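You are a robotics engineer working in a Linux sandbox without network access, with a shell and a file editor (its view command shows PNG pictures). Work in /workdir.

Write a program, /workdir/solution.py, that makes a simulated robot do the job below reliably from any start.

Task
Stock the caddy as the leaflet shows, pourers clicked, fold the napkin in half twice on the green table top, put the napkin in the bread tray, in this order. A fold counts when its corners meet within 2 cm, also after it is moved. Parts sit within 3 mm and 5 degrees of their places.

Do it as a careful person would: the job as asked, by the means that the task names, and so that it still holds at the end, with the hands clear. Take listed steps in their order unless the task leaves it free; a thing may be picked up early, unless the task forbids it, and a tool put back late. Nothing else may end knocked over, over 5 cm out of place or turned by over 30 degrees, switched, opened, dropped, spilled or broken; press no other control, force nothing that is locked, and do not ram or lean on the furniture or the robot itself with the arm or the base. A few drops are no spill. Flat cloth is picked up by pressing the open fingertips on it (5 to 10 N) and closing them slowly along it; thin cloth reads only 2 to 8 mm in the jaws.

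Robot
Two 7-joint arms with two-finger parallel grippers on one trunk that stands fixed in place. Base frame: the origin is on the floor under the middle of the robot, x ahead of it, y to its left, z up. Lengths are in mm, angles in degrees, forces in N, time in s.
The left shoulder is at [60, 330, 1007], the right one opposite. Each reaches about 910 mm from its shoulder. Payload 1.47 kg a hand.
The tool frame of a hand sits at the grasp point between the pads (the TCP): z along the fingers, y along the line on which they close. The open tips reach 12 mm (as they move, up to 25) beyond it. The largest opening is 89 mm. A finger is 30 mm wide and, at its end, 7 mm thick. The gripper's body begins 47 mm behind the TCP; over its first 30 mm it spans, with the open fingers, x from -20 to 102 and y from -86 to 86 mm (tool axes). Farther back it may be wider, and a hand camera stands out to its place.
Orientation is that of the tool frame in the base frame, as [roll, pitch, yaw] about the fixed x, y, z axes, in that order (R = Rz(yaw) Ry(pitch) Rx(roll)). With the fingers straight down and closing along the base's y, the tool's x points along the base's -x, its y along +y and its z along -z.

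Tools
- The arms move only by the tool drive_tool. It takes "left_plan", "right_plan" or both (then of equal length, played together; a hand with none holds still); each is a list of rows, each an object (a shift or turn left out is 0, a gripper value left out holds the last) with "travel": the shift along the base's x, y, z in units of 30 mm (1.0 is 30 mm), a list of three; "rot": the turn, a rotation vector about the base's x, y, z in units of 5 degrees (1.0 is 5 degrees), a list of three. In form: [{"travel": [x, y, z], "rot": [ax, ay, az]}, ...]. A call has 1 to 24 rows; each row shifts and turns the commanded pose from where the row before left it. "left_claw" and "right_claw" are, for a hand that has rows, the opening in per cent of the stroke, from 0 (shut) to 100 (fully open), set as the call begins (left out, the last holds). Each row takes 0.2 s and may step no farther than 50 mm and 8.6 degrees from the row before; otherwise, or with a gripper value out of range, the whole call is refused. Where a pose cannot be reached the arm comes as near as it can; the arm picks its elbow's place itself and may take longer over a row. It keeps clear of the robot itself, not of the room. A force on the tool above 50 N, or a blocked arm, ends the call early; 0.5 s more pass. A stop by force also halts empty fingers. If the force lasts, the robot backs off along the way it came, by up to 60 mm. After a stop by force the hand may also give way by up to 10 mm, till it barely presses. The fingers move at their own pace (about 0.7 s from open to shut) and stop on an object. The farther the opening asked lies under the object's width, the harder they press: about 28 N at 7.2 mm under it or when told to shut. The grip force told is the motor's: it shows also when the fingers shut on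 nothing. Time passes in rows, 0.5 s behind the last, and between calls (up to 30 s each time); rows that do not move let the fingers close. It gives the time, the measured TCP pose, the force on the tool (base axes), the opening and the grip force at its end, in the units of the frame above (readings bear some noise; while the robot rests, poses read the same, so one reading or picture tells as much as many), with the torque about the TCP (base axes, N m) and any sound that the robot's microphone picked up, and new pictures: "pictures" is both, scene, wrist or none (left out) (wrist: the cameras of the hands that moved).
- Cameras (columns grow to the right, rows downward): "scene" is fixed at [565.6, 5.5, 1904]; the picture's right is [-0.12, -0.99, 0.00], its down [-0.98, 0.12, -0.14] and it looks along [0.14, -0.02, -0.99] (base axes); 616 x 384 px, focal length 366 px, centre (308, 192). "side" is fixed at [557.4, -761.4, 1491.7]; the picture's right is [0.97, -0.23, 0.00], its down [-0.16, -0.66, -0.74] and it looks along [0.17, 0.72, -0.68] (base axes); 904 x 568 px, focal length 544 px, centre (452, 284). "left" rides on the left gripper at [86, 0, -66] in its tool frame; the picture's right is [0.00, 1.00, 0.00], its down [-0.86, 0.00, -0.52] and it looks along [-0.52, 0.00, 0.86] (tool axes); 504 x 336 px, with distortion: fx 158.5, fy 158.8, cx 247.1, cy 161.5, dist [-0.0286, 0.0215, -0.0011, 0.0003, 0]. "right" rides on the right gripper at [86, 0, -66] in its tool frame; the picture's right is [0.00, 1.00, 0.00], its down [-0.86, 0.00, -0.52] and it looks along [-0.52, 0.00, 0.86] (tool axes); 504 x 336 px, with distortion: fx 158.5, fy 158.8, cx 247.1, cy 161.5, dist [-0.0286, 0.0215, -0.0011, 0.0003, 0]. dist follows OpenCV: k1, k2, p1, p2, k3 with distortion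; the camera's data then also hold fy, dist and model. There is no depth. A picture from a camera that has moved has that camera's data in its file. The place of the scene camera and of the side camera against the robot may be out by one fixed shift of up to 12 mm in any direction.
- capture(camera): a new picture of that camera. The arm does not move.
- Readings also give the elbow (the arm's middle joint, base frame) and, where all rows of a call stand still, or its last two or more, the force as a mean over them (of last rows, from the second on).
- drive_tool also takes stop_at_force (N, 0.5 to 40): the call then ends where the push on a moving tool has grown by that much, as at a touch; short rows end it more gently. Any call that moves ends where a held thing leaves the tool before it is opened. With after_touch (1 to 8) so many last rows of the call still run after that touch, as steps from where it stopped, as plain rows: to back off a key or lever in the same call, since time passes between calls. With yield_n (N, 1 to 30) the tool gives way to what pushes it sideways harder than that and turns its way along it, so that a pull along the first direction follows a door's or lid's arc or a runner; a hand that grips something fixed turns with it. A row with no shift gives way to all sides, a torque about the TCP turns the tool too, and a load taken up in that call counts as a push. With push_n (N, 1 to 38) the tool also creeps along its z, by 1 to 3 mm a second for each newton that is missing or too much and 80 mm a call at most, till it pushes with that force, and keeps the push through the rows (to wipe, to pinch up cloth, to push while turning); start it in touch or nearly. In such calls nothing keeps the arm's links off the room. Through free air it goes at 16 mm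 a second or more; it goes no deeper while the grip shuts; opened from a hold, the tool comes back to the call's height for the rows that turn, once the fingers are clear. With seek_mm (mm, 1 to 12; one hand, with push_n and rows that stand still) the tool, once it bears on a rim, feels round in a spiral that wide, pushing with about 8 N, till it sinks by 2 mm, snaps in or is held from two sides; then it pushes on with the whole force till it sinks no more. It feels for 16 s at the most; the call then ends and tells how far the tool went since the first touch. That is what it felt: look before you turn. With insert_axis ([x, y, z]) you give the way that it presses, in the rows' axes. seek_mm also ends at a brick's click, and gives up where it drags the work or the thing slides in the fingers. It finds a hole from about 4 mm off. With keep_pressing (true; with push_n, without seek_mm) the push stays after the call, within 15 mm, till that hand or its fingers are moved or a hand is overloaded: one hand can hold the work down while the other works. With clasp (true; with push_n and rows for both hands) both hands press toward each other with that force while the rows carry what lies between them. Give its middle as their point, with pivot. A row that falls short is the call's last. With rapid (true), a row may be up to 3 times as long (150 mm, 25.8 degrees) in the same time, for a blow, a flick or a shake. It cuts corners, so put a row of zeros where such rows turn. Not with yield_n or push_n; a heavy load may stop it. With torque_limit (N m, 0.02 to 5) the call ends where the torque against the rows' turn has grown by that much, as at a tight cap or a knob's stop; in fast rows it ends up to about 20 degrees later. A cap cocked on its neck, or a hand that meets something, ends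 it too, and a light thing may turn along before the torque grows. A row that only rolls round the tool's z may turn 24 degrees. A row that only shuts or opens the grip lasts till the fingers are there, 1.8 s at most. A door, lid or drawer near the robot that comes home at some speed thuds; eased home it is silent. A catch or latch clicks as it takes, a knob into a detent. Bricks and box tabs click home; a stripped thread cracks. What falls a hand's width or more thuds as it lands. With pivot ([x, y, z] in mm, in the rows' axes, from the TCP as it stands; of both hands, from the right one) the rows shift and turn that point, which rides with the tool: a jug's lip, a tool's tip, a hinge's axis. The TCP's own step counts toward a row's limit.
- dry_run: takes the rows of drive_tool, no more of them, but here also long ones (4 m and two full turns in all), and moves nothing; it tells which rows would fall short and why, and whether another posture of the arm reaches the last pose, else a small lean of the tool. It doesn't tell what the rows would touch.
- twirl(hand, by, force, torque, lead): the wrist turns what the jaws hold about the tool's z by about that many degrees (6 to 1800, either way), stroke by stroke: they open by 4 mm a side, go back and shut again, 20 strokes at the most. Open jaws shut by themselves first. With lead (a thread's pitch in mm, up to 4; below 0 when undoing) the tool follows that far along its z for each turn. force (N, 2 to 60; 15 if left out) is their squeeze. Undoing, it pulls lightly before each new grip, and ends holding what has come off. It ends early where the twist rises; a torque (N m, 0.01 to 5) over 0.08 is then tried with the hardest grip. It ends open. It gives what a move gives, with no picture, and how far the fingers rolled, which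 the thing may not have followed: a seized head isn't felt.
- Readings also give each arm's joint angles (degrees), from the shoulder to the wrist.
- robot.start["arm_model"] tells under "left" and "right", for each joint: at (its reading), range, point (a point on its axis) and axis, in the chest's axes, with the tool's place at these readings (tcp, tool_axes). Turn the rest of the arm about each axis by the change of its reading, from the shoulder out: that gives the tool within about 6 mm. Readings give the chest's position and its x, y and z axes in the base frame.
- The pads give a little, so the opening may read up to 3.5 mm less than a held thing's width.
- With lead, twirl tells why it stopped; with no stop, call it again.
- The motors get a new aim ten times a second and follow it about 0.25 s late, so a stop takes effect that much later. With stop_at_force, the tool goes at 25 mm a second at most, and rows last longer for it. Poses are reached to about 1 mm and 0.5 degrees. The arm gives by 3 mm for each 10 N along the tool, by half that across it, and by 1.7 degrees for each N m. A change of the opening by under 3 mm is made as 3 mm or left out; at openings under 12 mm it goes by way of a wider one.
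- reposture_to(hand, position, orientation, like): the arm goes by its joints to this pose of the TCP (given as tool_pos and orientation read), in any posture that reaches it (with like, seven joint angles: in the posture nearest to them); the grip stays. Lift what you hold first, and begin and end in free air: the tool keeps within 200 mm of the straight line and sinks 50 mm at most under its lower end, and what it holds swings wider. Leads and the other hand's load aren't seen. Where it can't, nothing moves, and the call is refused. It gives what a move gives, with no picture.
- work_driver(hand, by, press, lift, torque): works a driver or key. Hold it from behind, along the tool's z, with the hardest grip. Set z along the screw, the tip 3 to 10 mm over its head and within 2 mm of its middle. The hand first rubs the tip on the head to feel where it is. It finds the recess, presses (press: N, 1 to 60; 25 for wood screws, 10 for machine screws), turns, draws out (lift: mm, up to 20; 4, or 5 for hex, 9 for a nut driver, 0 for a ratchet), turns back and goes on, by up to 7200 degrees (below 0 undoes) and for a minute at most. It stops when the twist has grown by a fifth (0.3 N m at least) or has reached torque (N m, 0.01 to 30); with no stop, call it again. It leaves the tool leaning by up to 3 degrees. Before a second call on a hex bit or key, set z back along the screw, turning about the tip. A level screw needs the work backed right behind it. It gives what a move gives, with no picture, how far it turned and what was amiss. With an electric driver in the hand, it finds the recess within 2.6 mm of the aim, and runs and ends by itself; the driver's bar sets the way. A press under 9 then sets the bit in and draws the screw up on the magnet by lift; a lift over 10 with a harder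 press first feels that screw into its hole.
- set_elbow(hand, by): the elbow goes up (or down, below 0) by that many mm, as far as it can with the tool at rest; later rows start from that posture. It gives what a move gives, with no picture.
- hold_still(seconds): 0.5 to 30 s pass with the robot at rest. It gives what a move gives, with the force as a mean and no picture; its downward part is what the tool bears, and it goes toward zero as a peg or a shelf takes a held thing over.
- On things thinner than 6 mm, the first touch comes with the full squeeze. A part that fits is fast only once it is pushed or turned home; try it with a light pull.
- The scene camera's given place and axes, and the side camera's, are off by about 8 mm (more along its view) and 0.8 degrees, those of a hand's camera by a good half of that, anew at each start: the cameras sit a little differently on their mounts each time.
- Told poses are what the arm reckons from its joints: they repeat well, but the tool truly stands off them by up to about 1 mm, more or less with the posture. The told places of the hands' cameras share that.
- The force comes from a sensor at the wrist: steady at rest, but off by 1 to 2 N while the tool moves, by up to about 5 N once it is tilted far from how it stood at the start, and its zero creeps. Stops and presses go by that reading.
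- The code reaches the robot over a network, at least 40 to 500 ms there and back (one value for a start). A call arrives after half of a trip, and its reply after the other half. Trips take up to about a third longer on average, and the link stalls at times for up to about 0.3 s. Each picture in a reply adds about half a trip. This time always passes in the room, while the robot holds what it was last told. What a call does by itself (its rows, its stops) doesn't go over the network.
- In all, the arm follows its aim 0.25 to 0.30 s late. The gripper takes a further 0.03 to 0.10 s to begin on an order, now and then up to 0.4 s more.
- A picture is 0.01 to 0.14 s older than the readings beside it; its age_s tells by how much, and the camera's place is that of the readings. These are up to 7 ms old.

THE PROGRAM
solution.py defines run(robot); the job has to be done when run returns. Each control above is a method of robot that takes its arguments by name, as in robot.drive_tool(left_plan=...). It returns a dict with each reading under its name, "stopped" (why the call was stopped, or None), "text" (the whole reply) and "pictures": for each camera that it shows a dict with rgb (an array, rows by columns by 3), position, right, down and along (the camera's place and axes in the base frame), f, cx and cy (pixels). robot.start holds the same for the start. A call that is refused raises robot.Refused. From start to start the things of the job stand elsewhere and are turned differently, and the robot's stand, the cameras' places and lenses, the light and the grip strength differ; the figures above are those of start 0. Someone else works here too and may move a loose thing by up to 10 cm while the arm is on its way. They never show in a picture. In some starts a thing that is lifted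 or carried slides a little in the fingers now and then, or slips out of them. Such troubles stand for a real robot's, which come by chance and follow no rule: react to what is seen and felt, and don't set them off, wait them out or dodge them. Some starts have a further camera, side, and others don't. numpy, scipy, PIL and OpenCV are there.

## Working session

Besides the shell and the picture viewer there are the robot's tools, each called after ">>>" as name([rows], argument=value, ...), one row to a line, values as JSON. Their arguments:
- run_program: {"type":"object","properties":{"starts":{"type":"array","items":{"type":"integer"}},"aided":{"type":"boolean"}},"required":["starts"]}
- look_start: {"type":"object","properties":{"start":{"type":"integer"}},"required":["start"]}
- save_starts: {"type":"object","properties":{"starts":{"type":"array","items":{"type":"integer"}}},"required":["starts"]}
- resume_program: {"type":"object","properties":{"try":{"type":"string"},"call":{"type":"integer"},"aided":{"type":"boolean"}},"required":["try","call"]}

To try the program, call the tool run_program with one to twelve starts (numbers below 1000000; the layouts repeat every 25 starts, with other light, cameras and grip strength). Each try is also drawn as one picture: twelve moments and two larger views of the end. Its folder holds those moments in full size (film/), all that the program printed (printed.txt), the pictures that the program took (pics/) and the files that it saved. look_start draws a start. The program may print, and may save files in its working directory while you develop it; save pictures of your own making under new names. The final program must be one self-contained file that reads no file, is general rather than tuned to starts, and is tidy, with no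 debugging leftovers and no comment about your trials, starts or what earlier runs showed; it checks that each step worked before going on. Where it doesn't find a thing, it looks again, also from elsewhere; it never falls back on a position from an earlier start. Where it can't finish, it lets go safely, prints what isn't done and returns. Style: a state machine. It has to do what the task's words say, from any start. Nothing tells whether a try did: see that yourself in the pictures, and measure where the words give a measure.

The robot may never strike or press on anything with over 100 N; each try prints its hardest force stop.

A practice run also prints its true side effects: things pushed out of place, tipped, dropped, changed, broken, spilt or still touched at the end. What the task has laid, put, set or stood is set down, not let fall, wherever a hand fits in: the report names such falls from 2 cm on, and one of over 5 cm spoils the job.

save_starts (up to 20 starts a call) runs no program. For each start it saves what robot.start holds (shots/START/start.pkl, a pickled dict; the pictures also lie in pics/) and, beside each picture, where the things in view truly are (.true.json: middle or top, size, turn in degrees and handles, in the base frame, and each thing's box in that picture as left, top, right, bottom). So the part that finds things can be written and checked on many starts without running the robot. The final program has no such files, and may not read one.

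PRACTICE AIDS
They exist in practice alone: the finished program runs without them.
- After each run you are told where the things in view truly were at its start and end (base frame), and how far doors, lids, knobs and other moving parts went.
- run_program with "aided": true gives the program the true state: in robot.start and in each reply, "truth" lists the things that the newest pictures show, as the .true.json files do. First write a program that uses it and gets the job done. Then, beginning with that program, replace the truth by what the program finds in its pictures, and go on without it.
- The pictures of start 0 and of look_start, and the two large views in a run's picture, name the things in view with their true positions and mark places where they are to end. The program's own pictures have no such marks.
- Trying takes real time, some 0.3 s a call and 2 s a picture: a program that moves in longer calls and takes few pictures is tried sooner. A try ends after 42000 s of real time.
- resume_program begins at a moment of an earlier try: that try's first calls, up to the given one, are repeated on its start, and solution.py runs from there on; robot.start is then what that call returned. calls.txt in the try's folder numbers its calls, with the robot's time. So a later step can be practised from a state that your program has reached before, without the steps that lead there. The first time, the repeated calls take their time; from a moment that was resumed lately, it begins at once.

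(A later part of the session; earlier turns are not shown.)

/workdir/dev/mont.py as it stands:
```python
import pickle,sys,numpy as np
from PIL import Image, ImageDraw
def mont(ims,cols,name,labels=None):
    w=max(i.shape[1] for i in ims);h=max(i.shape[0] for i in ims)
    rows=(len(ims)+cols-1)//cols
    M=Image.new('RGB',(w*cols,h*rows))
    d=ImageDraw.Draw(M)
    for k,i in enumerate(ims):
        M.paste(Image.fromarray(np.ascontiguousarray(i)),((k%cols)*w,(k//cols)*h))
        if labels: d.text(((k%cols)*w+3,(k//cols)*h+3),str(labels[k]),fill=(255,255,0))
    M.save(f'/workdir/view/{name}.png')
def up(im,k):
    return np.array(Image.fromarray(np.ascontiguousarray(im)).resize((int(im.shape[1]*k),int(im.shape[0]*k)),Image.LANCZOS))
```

```bash
cd /workdir; ls; wc -l src/*.py dev/*.py; cat src/h_napkin.py
```

```text
dev
pics
runs
shots
solution.py
src
start0
view
   101 src/a_geometry.py
   114 src/b_things.py
   389 src/c_vision.py
   139 src/d_arms.py
   111 src/e_plan.py
   318 src/f_caddy.py
   104 src/g_cloth.py
   267 src/h_napkin.py
    14 src/i_run.py
    65 dev/base.py
    22 dev/e1.py
    47 dev/e2.py
    77 dev/e3.py
    24 dev/e4.py
    72 dev/e5.py
    51 dev/e6.py
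    75 dev/hook.py
    22 dev/ikm.py
    24 dev/kin.py
    12 dev/leaf.py
    26 dev/lib.py
    13 dev/mont.py
    15 dev/nap.py
    10 dev/only_napkin.py
    17 dev/ov.py
    15 dev/show.py
    37 dev/smoke.py
    12 dev/t.py
    26 dev/v0.py
  2219 total
# ---------------------------------------------------------------- the napkin's states

OVERHANG = 17.0            # of the cloth over the table's edge, where it is taken
SCOOP_TILT = 42.0
# For no, one and two folds: how far each hand leans outwards, and the posture from which it takes the cloth.
LEFT_OUT, RIGHT_OUT = [5, 5, 8, 152, 150, 25, -52], [16, 34, 31, 148, 21, -50, 93]
INWARDS = [107, 38, -57, 151, 20, -17, 133]
HOLDS = ({"left": (18, LEFT_OUT), "right": (0, INWARDS)},
         {"left": (27, LEFT_OUT), "right": (18, [62, 30, -12, 145, 24, -37, 113])},
         {"left": (0, INWARDS)})
SIDES = {"left": 1, "right": -1}
INSET = 17.0               # of the fingers' middle from the cloth's side
LANDING = ({"left": 16, "right": 20}, {"left": 24, "right": 27})     # how far beyond the fingertips the flap lands
# The fingertips' way from over the crease to the far edge: how far short of their last place, height and tilt.
ARC = ((135, 148, 5), (85, 130, 0), (45, 88, 0), (15, 45, 0))
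TAUT = 0.0
CARRY = (0, (1, 1, 0, 0))


class Folding:
    """The states that fold the napkin and lay it in the tray. Each returns the next one.

    The cloth is slid a little over the table's near edge and taken there by its faces.
    """

    def __init__(self, arms, stocking):
        self.arms, self.stocking = arms, stocking
        self.folds = 0
        self.tries = Counter()
        self.edge = self.tray = self.cloth = self.side = self.lane = self.holds = self.far = None

    @property
    def table(self):
        return self.edge.p[2]

    @property
    def hands(self):
        return list(HOLDS[self.folds])

    def attempt(self, what, most):
        self.tries[what, self.folds] += 1
        if self.tries[what, self.folds] > most:
            raise Trouble(f"could not {what}")

    def tips_at(self, hand, place, tilt=0.0, lean=None, frame=None):
        """The tool's pose with its shut tips at that place, from the table's edge, and its camera outwards."""
        lean = HOLDS[self.folds][hand][0] if lean is None else lean
        R = spin("y", -tilt) @ spin("x", -SIDES[hand] * lean) @ facing(90 * SIDES[hand], 0)
        return (frame or self.edge) @ Pose(place - R[:, 2] * tip_reach(0), R)

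    def look_down(self, place, height):
        """The left camera's view from over the place, with the right hand out of the way."""
        arms, there = self.arms, camera_at(vec(place[:2], self.stocking.table + height))
        for hand in SIDES:
            if arms.pose(hand).p[2] < self.stocking.table + 200:
                arms.move(hand, arms.pose(hand).at_height(self.stocking.table + 220))
        if np.linalg.norm(arms.pose("right").p - rest_pose("right").p) > 20:
            arms.move("right", arms.pose("right").at_height(1020), rest_pose("right"))
        if arms.wound_up("left") or np.linalg.norm(turn_between(arms.pose("left").R, there.R)) > 45:
            arms.reposture("left", Pose(vec(520, 220, 1020), there.R))
        return arms.look("left", there, gap=STROKE)

    def look_at_tray(self):
        spots = [self.tray.p[:2] - (100, 0)] if self.tray else []
        for spot in spots + [(600, 450), (650, 300), (650, 600)]:
            self.tray = find_tray(self.look_down(spot, 340), self.table)
            if self.tray:
                return
        raise Trouble("could not find the bread tray")

    def find_things(self):
        self.attempt("find the table's edge", 3)
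        aside = (self.tries.total() - 1) * vec(15, -60)
        self.edge = find_table_edge(self.look_down((550, 100) + aside, 380), self.stocking.table)
        if self.edge is None:
            return self.find_things
        self.look_at_tray()
        tray = self.tray.apply(np.column_stack([CORNERS, np.zeros(4)]) * TRAY_SIZE / 2)
        caddy = self.edge.local(caddy_skin(self.stocking.caddy))[:, 1].max()
        self.lane = min(caddy + 222, (caddy + self.edge.local(tray)[:, 1].min()) / 2)
        return self.measure

    def measure(self):
        """Takes the napkin's outline anew, and checks that it is folded as it should be by now."""
        self.attempt("find the napkin as it should lie", 3)
        aside = (self.tries["find the napkin as it should lie", self.folds] - 1) * vec(40, -50, 0)
        view = self.look_down(self.edge.apply(vec(60, self.lane, 0) + aside), (380, 330, 280)[self.folds])
        cloth = find_cloth(view, self.edge, self.table + 1 + 2 * self.folds, self.edge.yaw + (0, 90, 0)[self.folds])
        if cloth is None:
            return self.measure
        self.side = self.side or cloth.size.mean()
        if np.abs(cloth.size - self.side * vec(((1, 1), (1, 0.48), (0.48, 0.48))[self.folds])).max() > 25:
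            return self.measure
        self.cloth = cloth
        return self.slide if self.folds == 0 else self.turn

    def grips(self):
        """Where each hand is to take the cloth, in the cloth's axes."""
        corners = self.cloth.corners
        if self.folds == 2:
            return {"left": np.average(corners, 0, CARRY[1])}
        return {"left": corners[0] - (0, INSET, 0), "right": corners[1] + (0, INSET, 0)}

    def goal(self):
        """The cloth's pose at which it hangs evenly over the table's edge."""
        grips = list(self.grips().values())
        pose = standing(np.zeros(3), bearing(grips[0] - grips[-1]) * -1 + 90 if self.folds < 2 else CARRY[0])
        overhang = OVERHANG + (10 if sum(CARRY[1]) == 1 and self.folds == 2 else 0)
        return self.edge @ pose.shifted(vec(-overhang - pose.apply(grips[0])[0], self.lane, self.cloth.pose.p[2] - self.table))

    def shove(self, starts, force):
        """Presses the fingertips on the cloth, and moves it to its goal."""
        arms, cloth, goal = self.arms, self.cloth, self.goal()
        press = {"push_n": force, "insert_axis": [0, 0, -1]}
        arms.move_both({hand: [pose.shifted(30 * UP), pose.shifted(3 * UP)] for hand, pose in starts.items()}, step=25)
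        for _ in range(4):
            if min(arms.force(hand)[2] for hand in starts) < force / 2:
                arms.stay(*starts, rows=2, **press)
        turn = wrap(goal.yaw - cloth.pose.yaw)
        stages = [standing(cloth.pose.p + share * (goal.p - cloth.pose.p), cloth.pose.yaw + share * turn)
                  for share in np.linspace(0, 1, 2 + int(abs(turn) / 7.5))[1:]]
        arms.move_both({hand: [stage @ cloth.pose.inverse() @ arms.pose(hand) for stage in stages] for hand in starts},
                       step=15, **press)
        arms.move_both({hand: [arms.pose(hand).shifted(40 * UP)] for hand in starts}, step=20)
        cloth.pose = goal
        return self.follow

    def slide(self):
        """Draws the open napkin to the table's edge by its near corners."""
        self.attempt("slide the napkin to the table's edge", 5)
        starts = {}
        for hand, grip in self.grips().items():
            place = self.edge.local(self.cloth.pose.apply(grip + (OVERHANG + 14, -SIDES[hand] * 12, 0)))
            starts[hand] = self.tips_at(hand, np.maximum(place, (12, -np.inf, 0)), lean=0)
        self.arms.move_both({hand: [pose.shifted(200 * UP)] for hand, pose in starts.items()}, gap=0)
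        return self.shove(starts, 5)

    def turn(self):
        """Turns the folded napkin and brings it to the table's edge, with the open left hand on its middle."""
        self.attempt("turn the napkin", 5)
        turn = wrap(self.goal().yaw - self.cloth.pose.yaw)
        heading = self.cloth.pose.yaw + wrap(-turn / 2 - self.cloth.pose.yaw, 45 if self.folds == 2 else 90)
        if self.folds == 1 and abs(turn) > 45:
            heading = self.cloth.pose.yaw - 90
        start = Pose(self.cloth.pose.p + tip_reach(STROKE) * UP, facing(heading, 0))
        self.arms.move("left", start.shifted(120 * UP), gap=STROKE)
        return self.shove({"left": start}, 7)

    def follow(self):
        """Looks where the napkin has come to lie."""
        view = self.look_down(self.edge.apply(vec(40, self.lane, 0)), (350, 330, 250)[self.folds])
        pose = follow_cloth(view, self.edge, self.cloth)
        if pose is None:
            return self.measure
        self.cloth.pose, goal = pose, self.goal()
        misses = [self.edge.local(pose.apply(grip)) - self.edge.local(goal.apply(grip)) for grip in self.grips().values()]
        if np.abs(misses)[:, 0].max() > 4 or np.abs(misses)[:, 1].max() > 15 or abs(wrap(pose.yaw - goal.yaw)) > 8:
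            return self.slide if self.folds == 0 else self.turn
        if self.folds == 2:
            self.look_at_tray()
        return self.take

    def reach_each(self, *legs, **options):
        """Moves the holding hands; a leg is a function of the hand that gives the place of its tips and its tilt."""
        return self.arms.move_both({hand: [self.tips_at(hand, *leg(hand)) for leg in legs] for hand in self.hands},
                                   **options)

    def over_edge(self, x, z, tilt=SCOOP_TILT):
        return lambda hand: (vec(x, self.holds[hand][1], z), tilt)

    def take(self):
        """Shuts the jaws on the overhanging cloth, the lower finger passing close by the table's edge."""
        arms = self.arms
        self.attempt("take the napkin", 3)
        self.holds = {hand: self.edge.local(self.cloth.pose.apply(grip)) for hand, grip in self.grips().items()}
        for hand in self.hands:
            arms.reposture(hand, self.tips_at(hand, *self.over_edge(-30, 130)(hand)), HOLDS[self.folds][hand][1])

        def bite(hand):
            back = 2.5 + PAD_WIDTH / 2 * math.sin(math.radians(HOLDS[self.folds][hand][0]))
            return vec(-0.7 * back - 1, self.holds[hand][1], 0.7 * back), SCOOP_TILT

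        self.reach_each(self.over_edge(-32, 40), self.over_edge(-32, -3), bite, step=25, gap=(45, 50, 60)[self.folds])
        arms.stay(*self.hands, gap=0)
        if min(arms.gap(hand) for hand in self.hands) < 0.6:
            arms.stay(*self.hands, gap=45)
            self.reach_each(self.over_edge(-35, 0), self.over_edge(-35, 100), step=25)
            return self.follow
        return self.raise_flap if self.folds < 2 else self.carry

    def holding(self):
        return min(self.arms.gap(hand) for hand in self.hands) > 0.6

    def sight_corners(self, reach):
        """Each hand's camera looks where the far corner on its side lies."""
        for hand in self.hands:
            view = self.arms.look(hand)
            found = find_corner(view, self.edge @ Pose(self.far[hand]), (1, SIDES[hand]), reach)
            if found is not None:
                self.far[hand] = self.edge.local(found)

    def raise_flap(self):
        """Lifts the near edge, and draws the napkin nearer, so that both hands can reach its far edge."""
        self.reach_each(self.over_edge(-5, 30), self.over_edge(-52, 92, 28), self.over_edge(25, 140, 12), step=22)
        self.far = {hand: vec(self.side - 108, self.edge.local(self.cloth.pose.apply(corner))[1], 1 + self.folds)
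                    for hand, corner in zip(SIDES, self.cloth.corners[2:])}
        self.sight_corners(35)
        return self.lay_flap if self.holding() else self.lost

    def lay_flap(self):
        def short(by, z, tilt=0):
            def leg(hand):
                landing = LANDING[self.folds][hand] - self.holds[hand][0] - OVERHANG
                return vec(self.far[hand][:2] - (landing + by, SIDES[hand] * INSET), z), tilt
            return leg

        self.reach_each(*[short(by - TAUT * (z > 60), z, tilt) for by, z, tilt in ARC], step=18)
        self.sight_corners(20)
        self.reach_each(short(0, 14 + 3 * self.folds), step=12)
        if not self.holding():
            return self.lost
        self.arms.look("left")
        self.arms.stay(*self.hands, gap=36)
        self.reach_each(short(0, 90), step=25)
        self.folds += 1
        return self.measure

    def lost(self):
        raise Trouble("the napkin has left the jaws")

    def carry(self):
        """Lifts the folded napkin by one side, and lays it into the tray, its free side first."""
        arms, grip = self.arms, self.grips()["left"]
        half = np.linalg.norm(grip[:2])
        depth = -self.holds["left"][0] - 3
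        length = 2 * half - depth
        diagonal = sum(CARRY[1]) == 1
        heading = wrap(self.tray.yaw + 45 * diagonal + 15, 90) - 15
        frame = standing(self.tray.p, heading)
        self.reach_each(self.over_edge(-3, 45), self.over_edge(45, 140, 35), self.over_edge(100, length + 60, 28), step=22)

        def at(x, z):
            return self.tips_at("left", vec(x, 0, z), 28, frame=frame)

        touch = half + 18
        arms.move("left", at(touch, length + 55), step=25)
        arms.look("left")
        if not self.holding():
            return self.lost
        way = [at(touch, length + 5)] + [at(touch - 5 - chord * length * math.sin(math.radians(angle)),
                                            chord * length * math.cos(math.radians(angle)))
                                         for angle, chord in ((22, 0.97), (48, 0.98), (70, 1.0))]
        arms.move("left", *way, at(depth - half + 2, 14), step=15)
        arms.look("left")
        arms.stay("left", gap=20)
        here = arms.pose("left")
        arms.move("left", here.shifted(-45 * here.R[:, 2]), here.shifted(-45 * here.R[:, 2] + 100 * UP), step=15)
        return self.check

    def check(self):
        view = self.look_down(self.tray.p - vec(90, 0, 0), 300)
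        cloth = find_cloth(view, self.edge, self.tray.p[2] + 4, self.tray.yaw)
        if cloth is None or np.abs(self.tray.local(cloth.pose.apply(cloth.outline))[:, :2]).max() > TRAY_SIZE / 2:
            raise Trouble("the napkin does not lie in the tray")
        return None
```

```bash
cd /workdir; cat src/d_arms.py; cat dev/hook.py; cat dev/only_napkin.py; cat dev/nap.py; cat dev/build.sh
```

```text
# ---------------------------------------------------------------- the arms

STROKE = 89.0
PAD_WIDTH, PAD_LENGTH = 30.0, 37.0
CAMERA_IN_TOOL = vec(86, 0, -66)
LEVEL_TILT = 31.0          # the tilt at which a hand camera looks straight down
SHOULDERS = {"left": vec(60, 330, 1007), "right": vec(60, -330, 1007)}
WRIST_BACK, WRIST_OFFSET, ARM_LENGTH = 300.0, 76.0, 625.0
EASY_POSTURE = [0, -5, 0, 105, 0, 75, 0]
GIVE = 1.0                 # how far the aim lies beyond the tool, in mm for each N that it pushes with
SPLAY = 0.13               # the share of that by which the tool creeps outwards under a downward push


def facing(heading, tilt):
    """Fingers down, their tips and the camera swung towards the heading."""
    return spin("z", heading) @ spin("y", -tilt) @ np.diag([1.0, -1.0, -1.0])


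def tip_reach(gap):
    """How far the fingertips stand beyond the TCP; they swing on 55 mm links."""
    return math.sqrt(55.0 ** 2 - (gap / 2 - 9) ** 2) - 30.3


def camera_at(place, heading=0.0, tilt=LEVEL_TILT):
    R = facing(heading, tilt)
    return Pose(place - R @ CAMERA_IN_TOOL, R)


def rest_pose(hand):
    return Pose(vec(480, SHOULDERS[hand][1], 1080), facing(0, 0))


def hand_boxes(gap):
    """The hand as boxes in the tool frame: their middles and half sizes."""
    tip, face = tip_reach(gap), gap / 2
    boxes = [(-22, 22, -45, 45, -75, -47), (-38, 38, -52, 52, -210, -75), (-58, -36, -20, 20, -138, -88),
             (70, 108, -15, 15, -98, -58), (35, 85, -8, 8, -140, -80)]
    for inner, outer, back, front in ((face, face + 7, tip - 12, tip), (face, face + 11, tip - 38, tip - 12),
                                      (face, face + 19, tip - 47, tip - 38), (face, face + 33, tip - 61, tip - 47),
                                      (20, max(face + 41, 55), -100, tip - 61)):
        boxes += [(-15, 15, inner, outer, back, front), (-15, 15, -outer, -inner, back, front)]
    boxes = np.array(boxes, float).reshape(-1, 3, 2)
    return boxes.mean(2), np.ptp(boxes, axis=2) / 2


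class Arms:
    """Moves the hands along straight legs, always from their measured poses."""

    def __init__(self, robot):
        self.robot = robot
        self.reply = robot.start
        self.mounts = {hand: np.zeros(6) for hand in SHOULDERS}
        self.clicked = False

    def pose(self, hand):
        return Pose(self.reply[hand + "_tool_pos"], spin("xyz", self.reply[hand + "_orientation"]))

    def gap(self, hand):
        return self.reply[hand + "_finger_gap"]

    def force(self, hand):
        return np.array(self.reply[hand + "_ft_force"], float)

    def rows(self, ways, step, turn):
        rows = {hand: [] for hand in ways}
        here = {hand: self.pose(hand) for hand in ways}
        for poses in zip(*ways.values()):
            legs = {hand: (to.p - here[hand].p, turn_between(here[hand].R, to.R))
                    for hand, to in zip(ways, poses)}
            count = max(1, *(math.ceil(max(np.linalg.norm(shift) / step, np.linalg.norm(rot) / turn))
                             for shift, rot in legs.values()))
            for hand, (shift, rot) in legs.items():
                rows[hand] += [{"travel": (shift / count / 30).tolist(), "rot": (rot / count / 5).tolist()}] * count
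            here = dict(zip(ways, poses))
        return rows

    def drive(self, rows, gap=None, **options):
        claws = {} if gap is None else {hand + "_claw": float(np.clip(100 * gap / STROKE, 0, 100)) for hand in rows}
        for first in range(0, len(next(iter(rows.values()))), 24):
            plans = {hand + "_plan": plan[first:first + 24] for hand, plan in rows.items()}
            self.reply = self.robot.drive_tool(**plans, **claws, **options)
            self.clicked |= any(sound in str(self.reply.get("heard")) for sound in ("snap", "click"))
            if self.reply["stopped"]:
                break
        return self.reply["stopped"]

    def move_both(self, ways, step=45.0, turn=8.0, **options):
        """Gives the reason for which the move was stopped, or None."""
        return self.drive(self.rows(ways, step, turn), **options)

    def move(self, hand, *poses, **options):
        return self.move_both({hand: poses}, **options)

    def shift(self, hand, by, **options):
        return self.move(hand, self.pose(hand).shifted(by), **options)

    def stay(self, *hands, rows=1, **options):
        return self.drive({hand: [{"travel": [0, 0, 0]}] * rows for hand in hands}, **options)

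    def settle(self, hand, pose):
        """Takes up what the last move left over."""
        for _ in range(2):
            now = self.pose(hand)
            if np.linalg.norm(pose.p - now.p) < 0.3 and np.linalg.norm(turn_between(now.R, pose.R)) < 0.3:
                break
            self.move(hand, pose)

    def downwards(self, hand):
        """The way to push so that the tool presses straight down."""
        return unit(-UP - SPLAY * towards(bearing(self.pose(hand).p - SHOULDERS[hand])))

    def ease(self, hand, rise=0.0):
        """Takes the push off what the tool bears on, and rises by that much."""
        self.shift(hand, rise * UP - max(0.0, self.force(hand)[2] - 1) * GIVE * self.downwards(hand), step=10)

    def can_reach(self, hand, *poses):
        reply = self.robot.dry_run(**{hand + "_plan": self.rows({hand: poses}, 2000, 360)[hand]})
        return "fall short" not in reply["text"]

    def look(self, hand, *poses, **options):
        """A picture from the last of the poses, taken at rest."""
        rows = self.rows({hand: poses}, 45.0, 8.0)[hand]
        if self.drive({hand: rows + [{"travel": [0, 0, 0]}]}, **options):
            self.stay(hand)
        picture = self.robot.capture(camera=hand)["pictures"][hand]
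        return View(picture, self.mounts[hand], self.pose(hand), self.gap(hand))

    def wound_up(self, hand):
        """Whether the arm has drifted into a posture in which its joints may run to their ends."""
        angles = self.reply[hand + "_joint angles"]
        return max(map(abs, angles[::2])) > 140 or angles[1] < -30 or angles[5] < -10

    def reposture(self, hand, pose=None, like=EASY_POSTURE):
        pose = pose or rest_pose(hand)
        angles = Rotation.from_matrix(pose.R).as_euler("xyz", degrees=True)
        self.reply = self.robot.reposture_to(hand=hand, position=pose.p.tolist(),
                                             orientation=angles.tolist(), like=like)




# ======== dev hook
import builtins,pickle,traceback,functools,time
_log=open('log.txt','w'); _S={'t':0,'shots':[],'state':'','last':None,'truth':[]}
def log(*a): builtins.print(*[np.round(x,2) if isinstance(x,(np.ndarray,float,np.floating)) else x for x in a],file=_log,flush=True)
def print(*a): log('PRINT',*a); builtins.print(f"{_S['t']:.0f}s",*a)
class Spy:
    def __init__(s,r): s.r=r; s.start=r.start; s.Refused=r.Refused; s.n=0; _S['last']=r.start
    def __getattr__(s,name):
        def call(**k):
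            s.n+=1
            try: r=getattr(s.r,name)(**k)
            except s.r.Refused as e: log('  #%d'%s.n,name,'REFUSED',e); raise
            if name=='capture':
                _S['shots'].append((f"{len(_S['shots'])} {_S['state']}",k['camera'],r,{a:b for a,b in _S['last'].items() if a not in('pictures','truth')})); _S['truth']=r.get('truth') or []
                log('  #%d'%s.n,'shot',len(_S['shots'])-1,k['camera'],*[('NAP',np.array(t['own_corners'],int).tolist(),t['lies_open'],t['top_z']) for t in _S['truth'] if t['name']=='napkin' and 'Fold' in _S['state']])
            elif name=='dry_run':
                if 'short' in r['text']: log('  #%d'%s.n,r['text'][:200])
            else:
                _S['last']=r; _S['t']=r['t']
                for h in ('left','right'):
                    if h+'_plan' in k or k.get('hand')==h:
                        log('  #%d'%s.n,r['t'],h[0],len(k.get(h+'_plan',[])),{a:b for a,b in k.items() if a in('stop_at_force','push_n','seek_mm')} or '',r[h+'_tool_pos'],'F',r[h+'_ft_force'],'gap',r[h+'_finger_gap'],(r['stopped'] or '')[:110],r.get('heard',''),*((np.round(r[h+'_joint angles']).astype(int).tolist(),r[h+'_finger_force']) if 'Fold' in _S['state'] else ()),*[l[:150] for l in r['text'].split('\n') if 'short' in l])
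            return r
        return call
def _wrap(name,show):
    f=globals()[name]
    def g(*a,**k):
        r=f(*a,**k)
        try: show(r,*a,**k)
        except Exception: log(traceback.format_exc())
        return r
    globals()[name]=g
def _true(kind,p):
    c=[t for t in _S['truth'] if t['name']==kind and 'centre' in t]
    return min(c,key=lambda t:np.linalg.norm(np.array(t['centre'])-p)) if c else None
def _fp(r,views,part,*a,**k):
    if len(views)<=2:
        mid=r[0].apply(part.shape.height/2*UP); t=_true(part.kind,mid)
        log('    fit',part.kind,r[0].p,'moved',r[0].p-part.pose.p,'yaw',r[0].yaw,'share',r[1],*(('err',mid-t['centre'],'tilt',t['tilt'],'yaw',t['yaw']+90) if t else ()))
_wrap('fit_part',_fp)
_wrap('survey',lambda r,*a:log('    survey',*[(p.kind,np.round(p.pose.p[:2]).tolist(),(lambda t:t and round(float(np.linalg.norm(p.pose.p[:2]-t['centre'][:2])),1))(_true(p.kind,p.pose.p))) for p in r]))
_wrap('calibrate',lambda r,*a:log('    calibrate',r[0],r[1].p,r[1].yaw,r[2]))
_wrap('fit_caddy',lambda r,*a:log('    caddy',r[0].p,r[0].yaw,r[1],r[2]))
_wrap('slide_in_jaws',lambda r,*a:r.any() and log('    SLIDE',r))
_wrap('find_table_edge',lambda r,*a:log('    edge',r and r.p,r and r.yaw))
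_wrap('find_tray',lambda r,*a:log('    tray',r and r.p,r and r.yaw,[(t['top'],t['yaw']) for t in _S['truth'] if t['name']=='bread tray' and 'top' in t]))
_wrap('find_cloth',lambda r,*a:log('    cloth',*((r.pose.p,r.pose.yaw,r.size,np.round(r.pose.apply(r.corners)[:,:2]).tolist()) if r else ())))
_wrap('follow_cloth',lambda r,v,e,c:log('    follow',*((r.p,r.yaw,'miss',r.p-c.pose.p,r.yaw-c.pose.yaw,np.round(r.apply(c.corners)[:,:2]).tolist()) if r else ())))
_wrap('find_corner',lambda r,v,g,c,reach:reach>12 and log('    corner',c,r))
def _states(cls):
    for n,f in list(vars(cls).items()):
        if callable(f) and f.__code__.co_argcount==1 and n not in('step','table','others','obstacles','seat','holding','seated_tool','grips','goal','reach_each','look_at_tray','unwind'):
            def mk(f,n):
                @functools.wraps(f)
                def g(s):
                    old=_S['state']; _S['state']=f'{cls.__name__}.{n}'
                    log(_S['state'],s.step.kind if getattr(s,'steps',None) else '',*((s.plan,) if n=='take' and cls is Stocking else ()))
                    r=f(s)
                    if cls is Folding and n in('take','raise_flap','lay_flap','carry','turn'): s.arms.robot.capture(camera='side' if 'side' in s.arms.robot.start['pictures'] else 'scene')
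                    if cls is Folding and n=='take': log('    holds',*s.holds.values())
                    if n in('aim','lift') and cls is Stocking:
                        mid=s.part.pose.apply(s.part.shape.height/2*UP); t=_true(s.part.kind,mid)
                        if t: log('    INHAND',n,s.part.kind,'true-belief',t['centre']-mid,'tilt',t['tilt'],'lean',s.part.pose.lean)
                    return r
                return g
            setattr(cls,n,mk(f,n))
for _c in ('Stocking','Folding'):
    if _c in globals(): _states(globals()[_c])
_run=run
def run(robot):
    try: _run(Spy(robot))
    except Exception: log(traceback.format_exc()); builtins.print('CRASH',traceback.format_exc()[-400:])
    pickle.dump(_S['shots'],open('explore.pkl','wb'))

Stocking.find_parts=lambda s:None
_run2=run
def run(robot):
    global TAUT,CARRY
    rng=np.random.default_rng(int(robot.start['pictures']['left']['rgb'].sum()))
    TAUT=float(rng.choice([-10,0,10,20]))
    CARRY=[(0,(1,1,0,0)),(180,(0,0,1,1)),(-135,(0,0,0,1))][rng.integers(3)]
    print('variant',TAUT,CARRY)
    _run2(robot)
import sys,re,glob,ast,numpy as np
def naps(run):
    st=None; out=[]
    for l in open(run+'/log.txt'):
        if l.startswith('Fold'): st=l.split('.')[1].strip()
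        m=re.search(r"shot (\d+) (\w+) \('NAP', (\[\[.*\]\])",l)
        if m: out.append((st,int(m[1]),m[2],np.array(ast.literal_eval(m[3]))))
    return out
if __name__=='__main__':
  for run in sorted(glob.glob(f'/workdir/runs/{sys.argv[1]}*')):
    print(run[14:],open(run+'/printed.txt').read().replace('\n',' | ')[:150])
    last=None
    for st,i,cam,c in naps(run):
        if st in sys.argv[2].split(',') and (last is None or abs(c-last).max()>1):
            print(f'  {st[:6]:6} {i:2}',*[f'{x},{y},{z-740}'.ljust(12) for x,y,z in c]); last=c
#!/bin/bash
cd /workdir; cat src/[a-z]_*.py "$@" > solution.py; python3 -m pyflakes solution.py 2>/dev/null; python3 -c "import ast;ast.parse(open('solution.py').read())"; wc -l solution.py
```

```bash
cd /workdir; cat src/a_geometry.py src/g_cloth.py src/i_run.py; cat dev/show.py
```

```text
"""Stocks the cruet caddy, folds the napkin twice and lays it in the bread tray.

Lengths are in mm, angles in degrees, forces in N, all in the robot's base frame.
Everything is found with the two hand cameras, which are first calibrated on the caddy.
"""
import itertools
import math
from collections import Counter
from dataclasses import dataclass
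from functools import cached_property

import cv2
import numpy as np
from scipy.ndimage import map_coordinates
from scipy.optimize import least_squares
from scipy.spatial.transform import Rotation


class Trouble(Exception):
    """A step that could not be done."""


# ---------------------------------------------------------------- geometry

UP = np.array([0.0, 0.0, 1.0])


def vec(*values):
    return np.hstack(values).astype(float)


def unit(v):
    return v / np.maximum(np.linalg.norm(v, axis=-1, keepdims=True), 1e-12)


def spin(axis, degrees):
    return Rotation.from_euler(axis, degrees, degrees=True).as_matrix()


def towards(heading):
    return spin("z", heading)[:, 0]


def bearing(v):
    return math.degrees(math.atan2(v[1], v[0]))


def wrap(angle, period=360.0):
    return (angle + period / 2) % period - period / 2


def turn_between(a, b):
    """The rotation vector that takes the orientation a to b."""
    return Rotation.from_matrix(b @ a.T).as_rotvec(degrees=True)


def circle(count):
    angles = np.linspace(0, 2 * np.pi, count, endpoint=False)
    return np.column_stack([np.cos(angles), np.sin(angles), np.zeros(count)])


class Pose:
    def __init__(self, p, R=None):
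        self.p = np.array(p, float)
        self.R = np.eye(3) if R is None else R

    def __matmul__(self, other):
        return Pose(self.apply(other.p), self.R @ other.R)

    def inverse(self):
        return Pose(-self.p @ self.R, self.R.T)

    def apply(self, points):
        return np.asarray(points, float) @ self.R.T + self.p

    def local(self, points):
        return (np.asarray(points, float) - self.p) @ self.R

    def shifted(self, by):
        return Pose(self.p + by, self.R)

    def at_height(self, z):
        return Pose(vec(self.p[:2], z), self.R)

    def blend(self, other, share):
        part = Rotation.from_rotvec(share * turn_between(self.R, other.R), degrees=True)
        return Pose(self.p + share * (other.p - self.p), part.as_matrix() @ self.R)

    @property
    def yaw(self):
        return bearing(self.R[:, 0])

    @property
    def lean(self):
        return math.degrees(math.acos(np.clip(self.R[2, 2], -1, 1)))


def standing(p, yaw=0.0):
    return Pose(p, spin("z", yaw))


# ---------------------------------------------------------------- finding the table's edge, the napkin and the tray

TRAY_SIZE, TRAY_FLOOR, TRAY_RIM = 235.0, 6.0, 35.0
CORNERS = ((-1, 1), (-1, -1), (1, 1), (1, -1))         # near left, near right, far left, far right


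def find_table_edge(view, z):
    """A pose on the table's near edge with its x axis into the table, or None."""
    chart = Chart((300, -250), (700, 450), 1.5)
    green, seen = chart.lay(view, view.colour("green"), z), chart.lay(view, ~view.hand(), z) > 0.99
    step = cv2.filter2D(green, -1, np.float32([[-1] * 12 + [0] + [1] * 12]) / 12)
    step[cv2.erode(np.uint8(seen), np.ones((1, 25), np.uint8)) == 0] = 0
    rows = np.flatnonzero(step.max(1) > 0.7)
    if len(rows) < 100:
        return None
    x, y = chart.place(np.column_stack([np.argmax(step[rows] > 0.7, axis=1), rows])).T
    x = x + chart.cell * np.array([np.argmax(step[row, column:column + 12])
                                   for row, column in zip(rows, np.argmax(step[rows] > 0.7, axis=1))])
    line = least_squares(lambda k: k[0] + k[1] * y - x, (np.percentile(x, 25), 0), loss="cauchy", f_scale=1.5)
    if np.sum(np.abs(line.fun) < 3) < 100:
        return None
    return standing(vec(line.x[0] - 1, 0, z), -math.degrees(math.atan(line.x[1])))


def find_tray(view, table):
    """The pose of the tray's floor, or None."""
    for middle, short, long, heading in wooden_blocks(view, table + TRAY_RIM, Chart((400, 50), (1100, 800), 2.0)):
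        if abs(short - TRAY_SIZE) < 25 and abs(long - TRAY_SIZE) < 25:
            return standing(vec(middle, table + TRAY_FLOOR), wrap(heading, 90))
    return None


@dataclass
class Cloth:
    """The napkin as it lies: its outline and its corners, in its own axes."""
    pose: Pose
    outline: np.ndarray
    corners: np.ndarray

    @property
    def size(self):
        return (self.corners * np.column_stack([CORNERS, np.zeros(4)])).sum(0)[:2] / 2


def find_corner(view, guess, corner, reach):
    """The place of that corner of the cloth near the guessed pose, or None."""
    inner, outer = 22, 8
    steps = np.arange(-reach - inner, reach + outer) + 0.5
    grid = np.stack(np.meshgrid(steps * corner[0], steps * corner[1], [0]), -1)[:, :, 0]
    pixels = view.project(guess.apply(grid))
    signs = np.float32((view.colour("white black") - view.colour("green")) * ~view.hand())
    pattern = np.pad(np.ones((inner, inner), np.float32), (0, outer), constant_values=-1)
    match = cv2.matchTemplate(sample(signs, pixels) * view.inside(pixels), pattern / pattern.size, cv2.TM_CCORR)
    _, best, _, cell = cv2.minMaxLoc(match)
    return guess.apply(vec((vec(cell) - reach) * corner, 0)) if best > 0.6 else None


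def cloth_patch(view, edge, z):
    """A chart, and on it the largest patch of cloth within the table's top; None for that if there is none."""
    chart = Chart(edge.p[:2] + (-60, -300), edge.p[:2] + (500, 700), 1.5)
    on_table = (chart.grid - edge.p[:2]) @ edge.R[:2, 0] > 4
    cloth = np.uint8((chart.lay(view, view.colour("white black") * ~view.hand(), z) > 0.5) & on_table)
    cloth = cv2.morphologyEx(cv2.morphologyEx(cloth, cv2.MORPH_OPEN, disc(2)), cv2.MORPH_CLOSE, disc(2))
    contours = cv2.findContours(cloth, cv2.RETR_EXTERNAL, cv2.CHAIN_APPROX_NONE)[0]
    patch = max(contours, key=cv2.contourArea, default=None)
    return chart, patch if patch is not None and cv2.contourArea(patch) * chart.cell ** 2 > 100 ** 2 else None


def find_cloth(view, edge, z, yaw):
    """The cloth, with that of its axes as x which lies nearest to the yaw; None if there is none."""
    chart, patch = cloth_patch(view, edge, z)
    if patch is None:
        return None
    middle, _, angle = cv2.minAreaRect(patch)
    pose = standing(vec(chart.place(middle), z), yaw + wrap(angle - yaw, 90))
    outline = pose.local(np.column_stack([chart.place(patch[:, 0]), np.full(len(patch), z)]))
    corners = []
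    for corner in CORNERS:
        rough = pose.apply(outline[np.argmax(outline[:, :2] @ corner)])
        fine = find_corner(view, Pose(rough, pose.R), corner, 12)
        corners.append(rough if fine is None else fine)
    return Cloth(pose, outline, pose.local(corners))


def follow_cloth(view, edge, cloth):
    """The pose at which the cloth's known outline fits what lies on the table, or None."""
    chart, patch = cloth_patch(view, edge, cloth.pose.p[2])
    if patch is None:
        return None
    border = cv2.drawContours(np.ones(chart.grid.shape[:2], np.uint8), [patch], 0, 0)
    inside = cv2.drawContours(np.zeros_like(border), [patch], 0, 1, cv2.FILLED)
    distance = cv2.distanceTransform(border, cv2.DIST_L2, cv2.DIST_MASK_PRECISE) * (1 - 2.0 * inside) * chart.cell
    points = cloth.outline[edge.local(cloth.pose.apply(cloth.outline))[:, 0] > 15]

    def place(x):
        return standing(cloth.pose.p + vec(x[:2], 0), cloth.pose.yaw + x[2])

    def misfit(x):
        return map_coordinates(distance, chart.cells(place(x).apply(points)).T[::-1], order=1, mode="nearest")

    result = least_squares(lambda x: misfit(x - 10), np.full(3, 10.0), loss="soft_l1", f_scale=2, diff_step=0.02)
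    return place(result.x - 10) if np.mean(np.abs(result.fun) < 6) > 0.85 else None


# ---------------------------------------------------------------- the job

def run(robot):
    arms = Arms(robot)
    stocking = Stocking(arms)
    folding = Folding(arms, stocking)
    try:
        for hand in SHOULDERS:
            arms.reposture(hand)
        for state in (stocking.calibrate_right, folding.find_things):
            while state:
                state = state()
    except (Trouble, robot.Refused) as trouble:
        print("Not done:", trouble)
import sys,glob; sys.path.insert(0,'/workdir/dev')
from mont import *
import cv2
run=sorted(glob.glob('/workdir/runs/*'))[-1] if len(sys.argv)<2 or sys.argv[1]=='-' else glob.glob(f'/workdir/runs/{sys.argv[1]}*')[0]
S=pickle.load(open(run+'/explore.pkl','rb'))
if len(sys.argv)>2: S=eval('S['+sys.argv[2]+']')
ims=[]
for t,c,r,l in S:
    p=r['pictures'][c]; im=p['rgb']
    if c in('side','scene'):
        d=np.array([690,100,760])-p['position']; z=d@p['along']; u=p['cx']+p['f']*(d@p['right'])/z; v=p['cy']+p['f']*(d@p['down'])/z
        k=504/(p['f']*720/z)
        im=cv2.warpAffine(im,np.array([[k,0,252-k*u],[0,k,168-k*v]]),(504,336),flags=cv2.INTER_CUBIC)
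    ims.append(im)
mont(ims,3,'a',[f'{t} {c}' for t,c,r,l in S])
```

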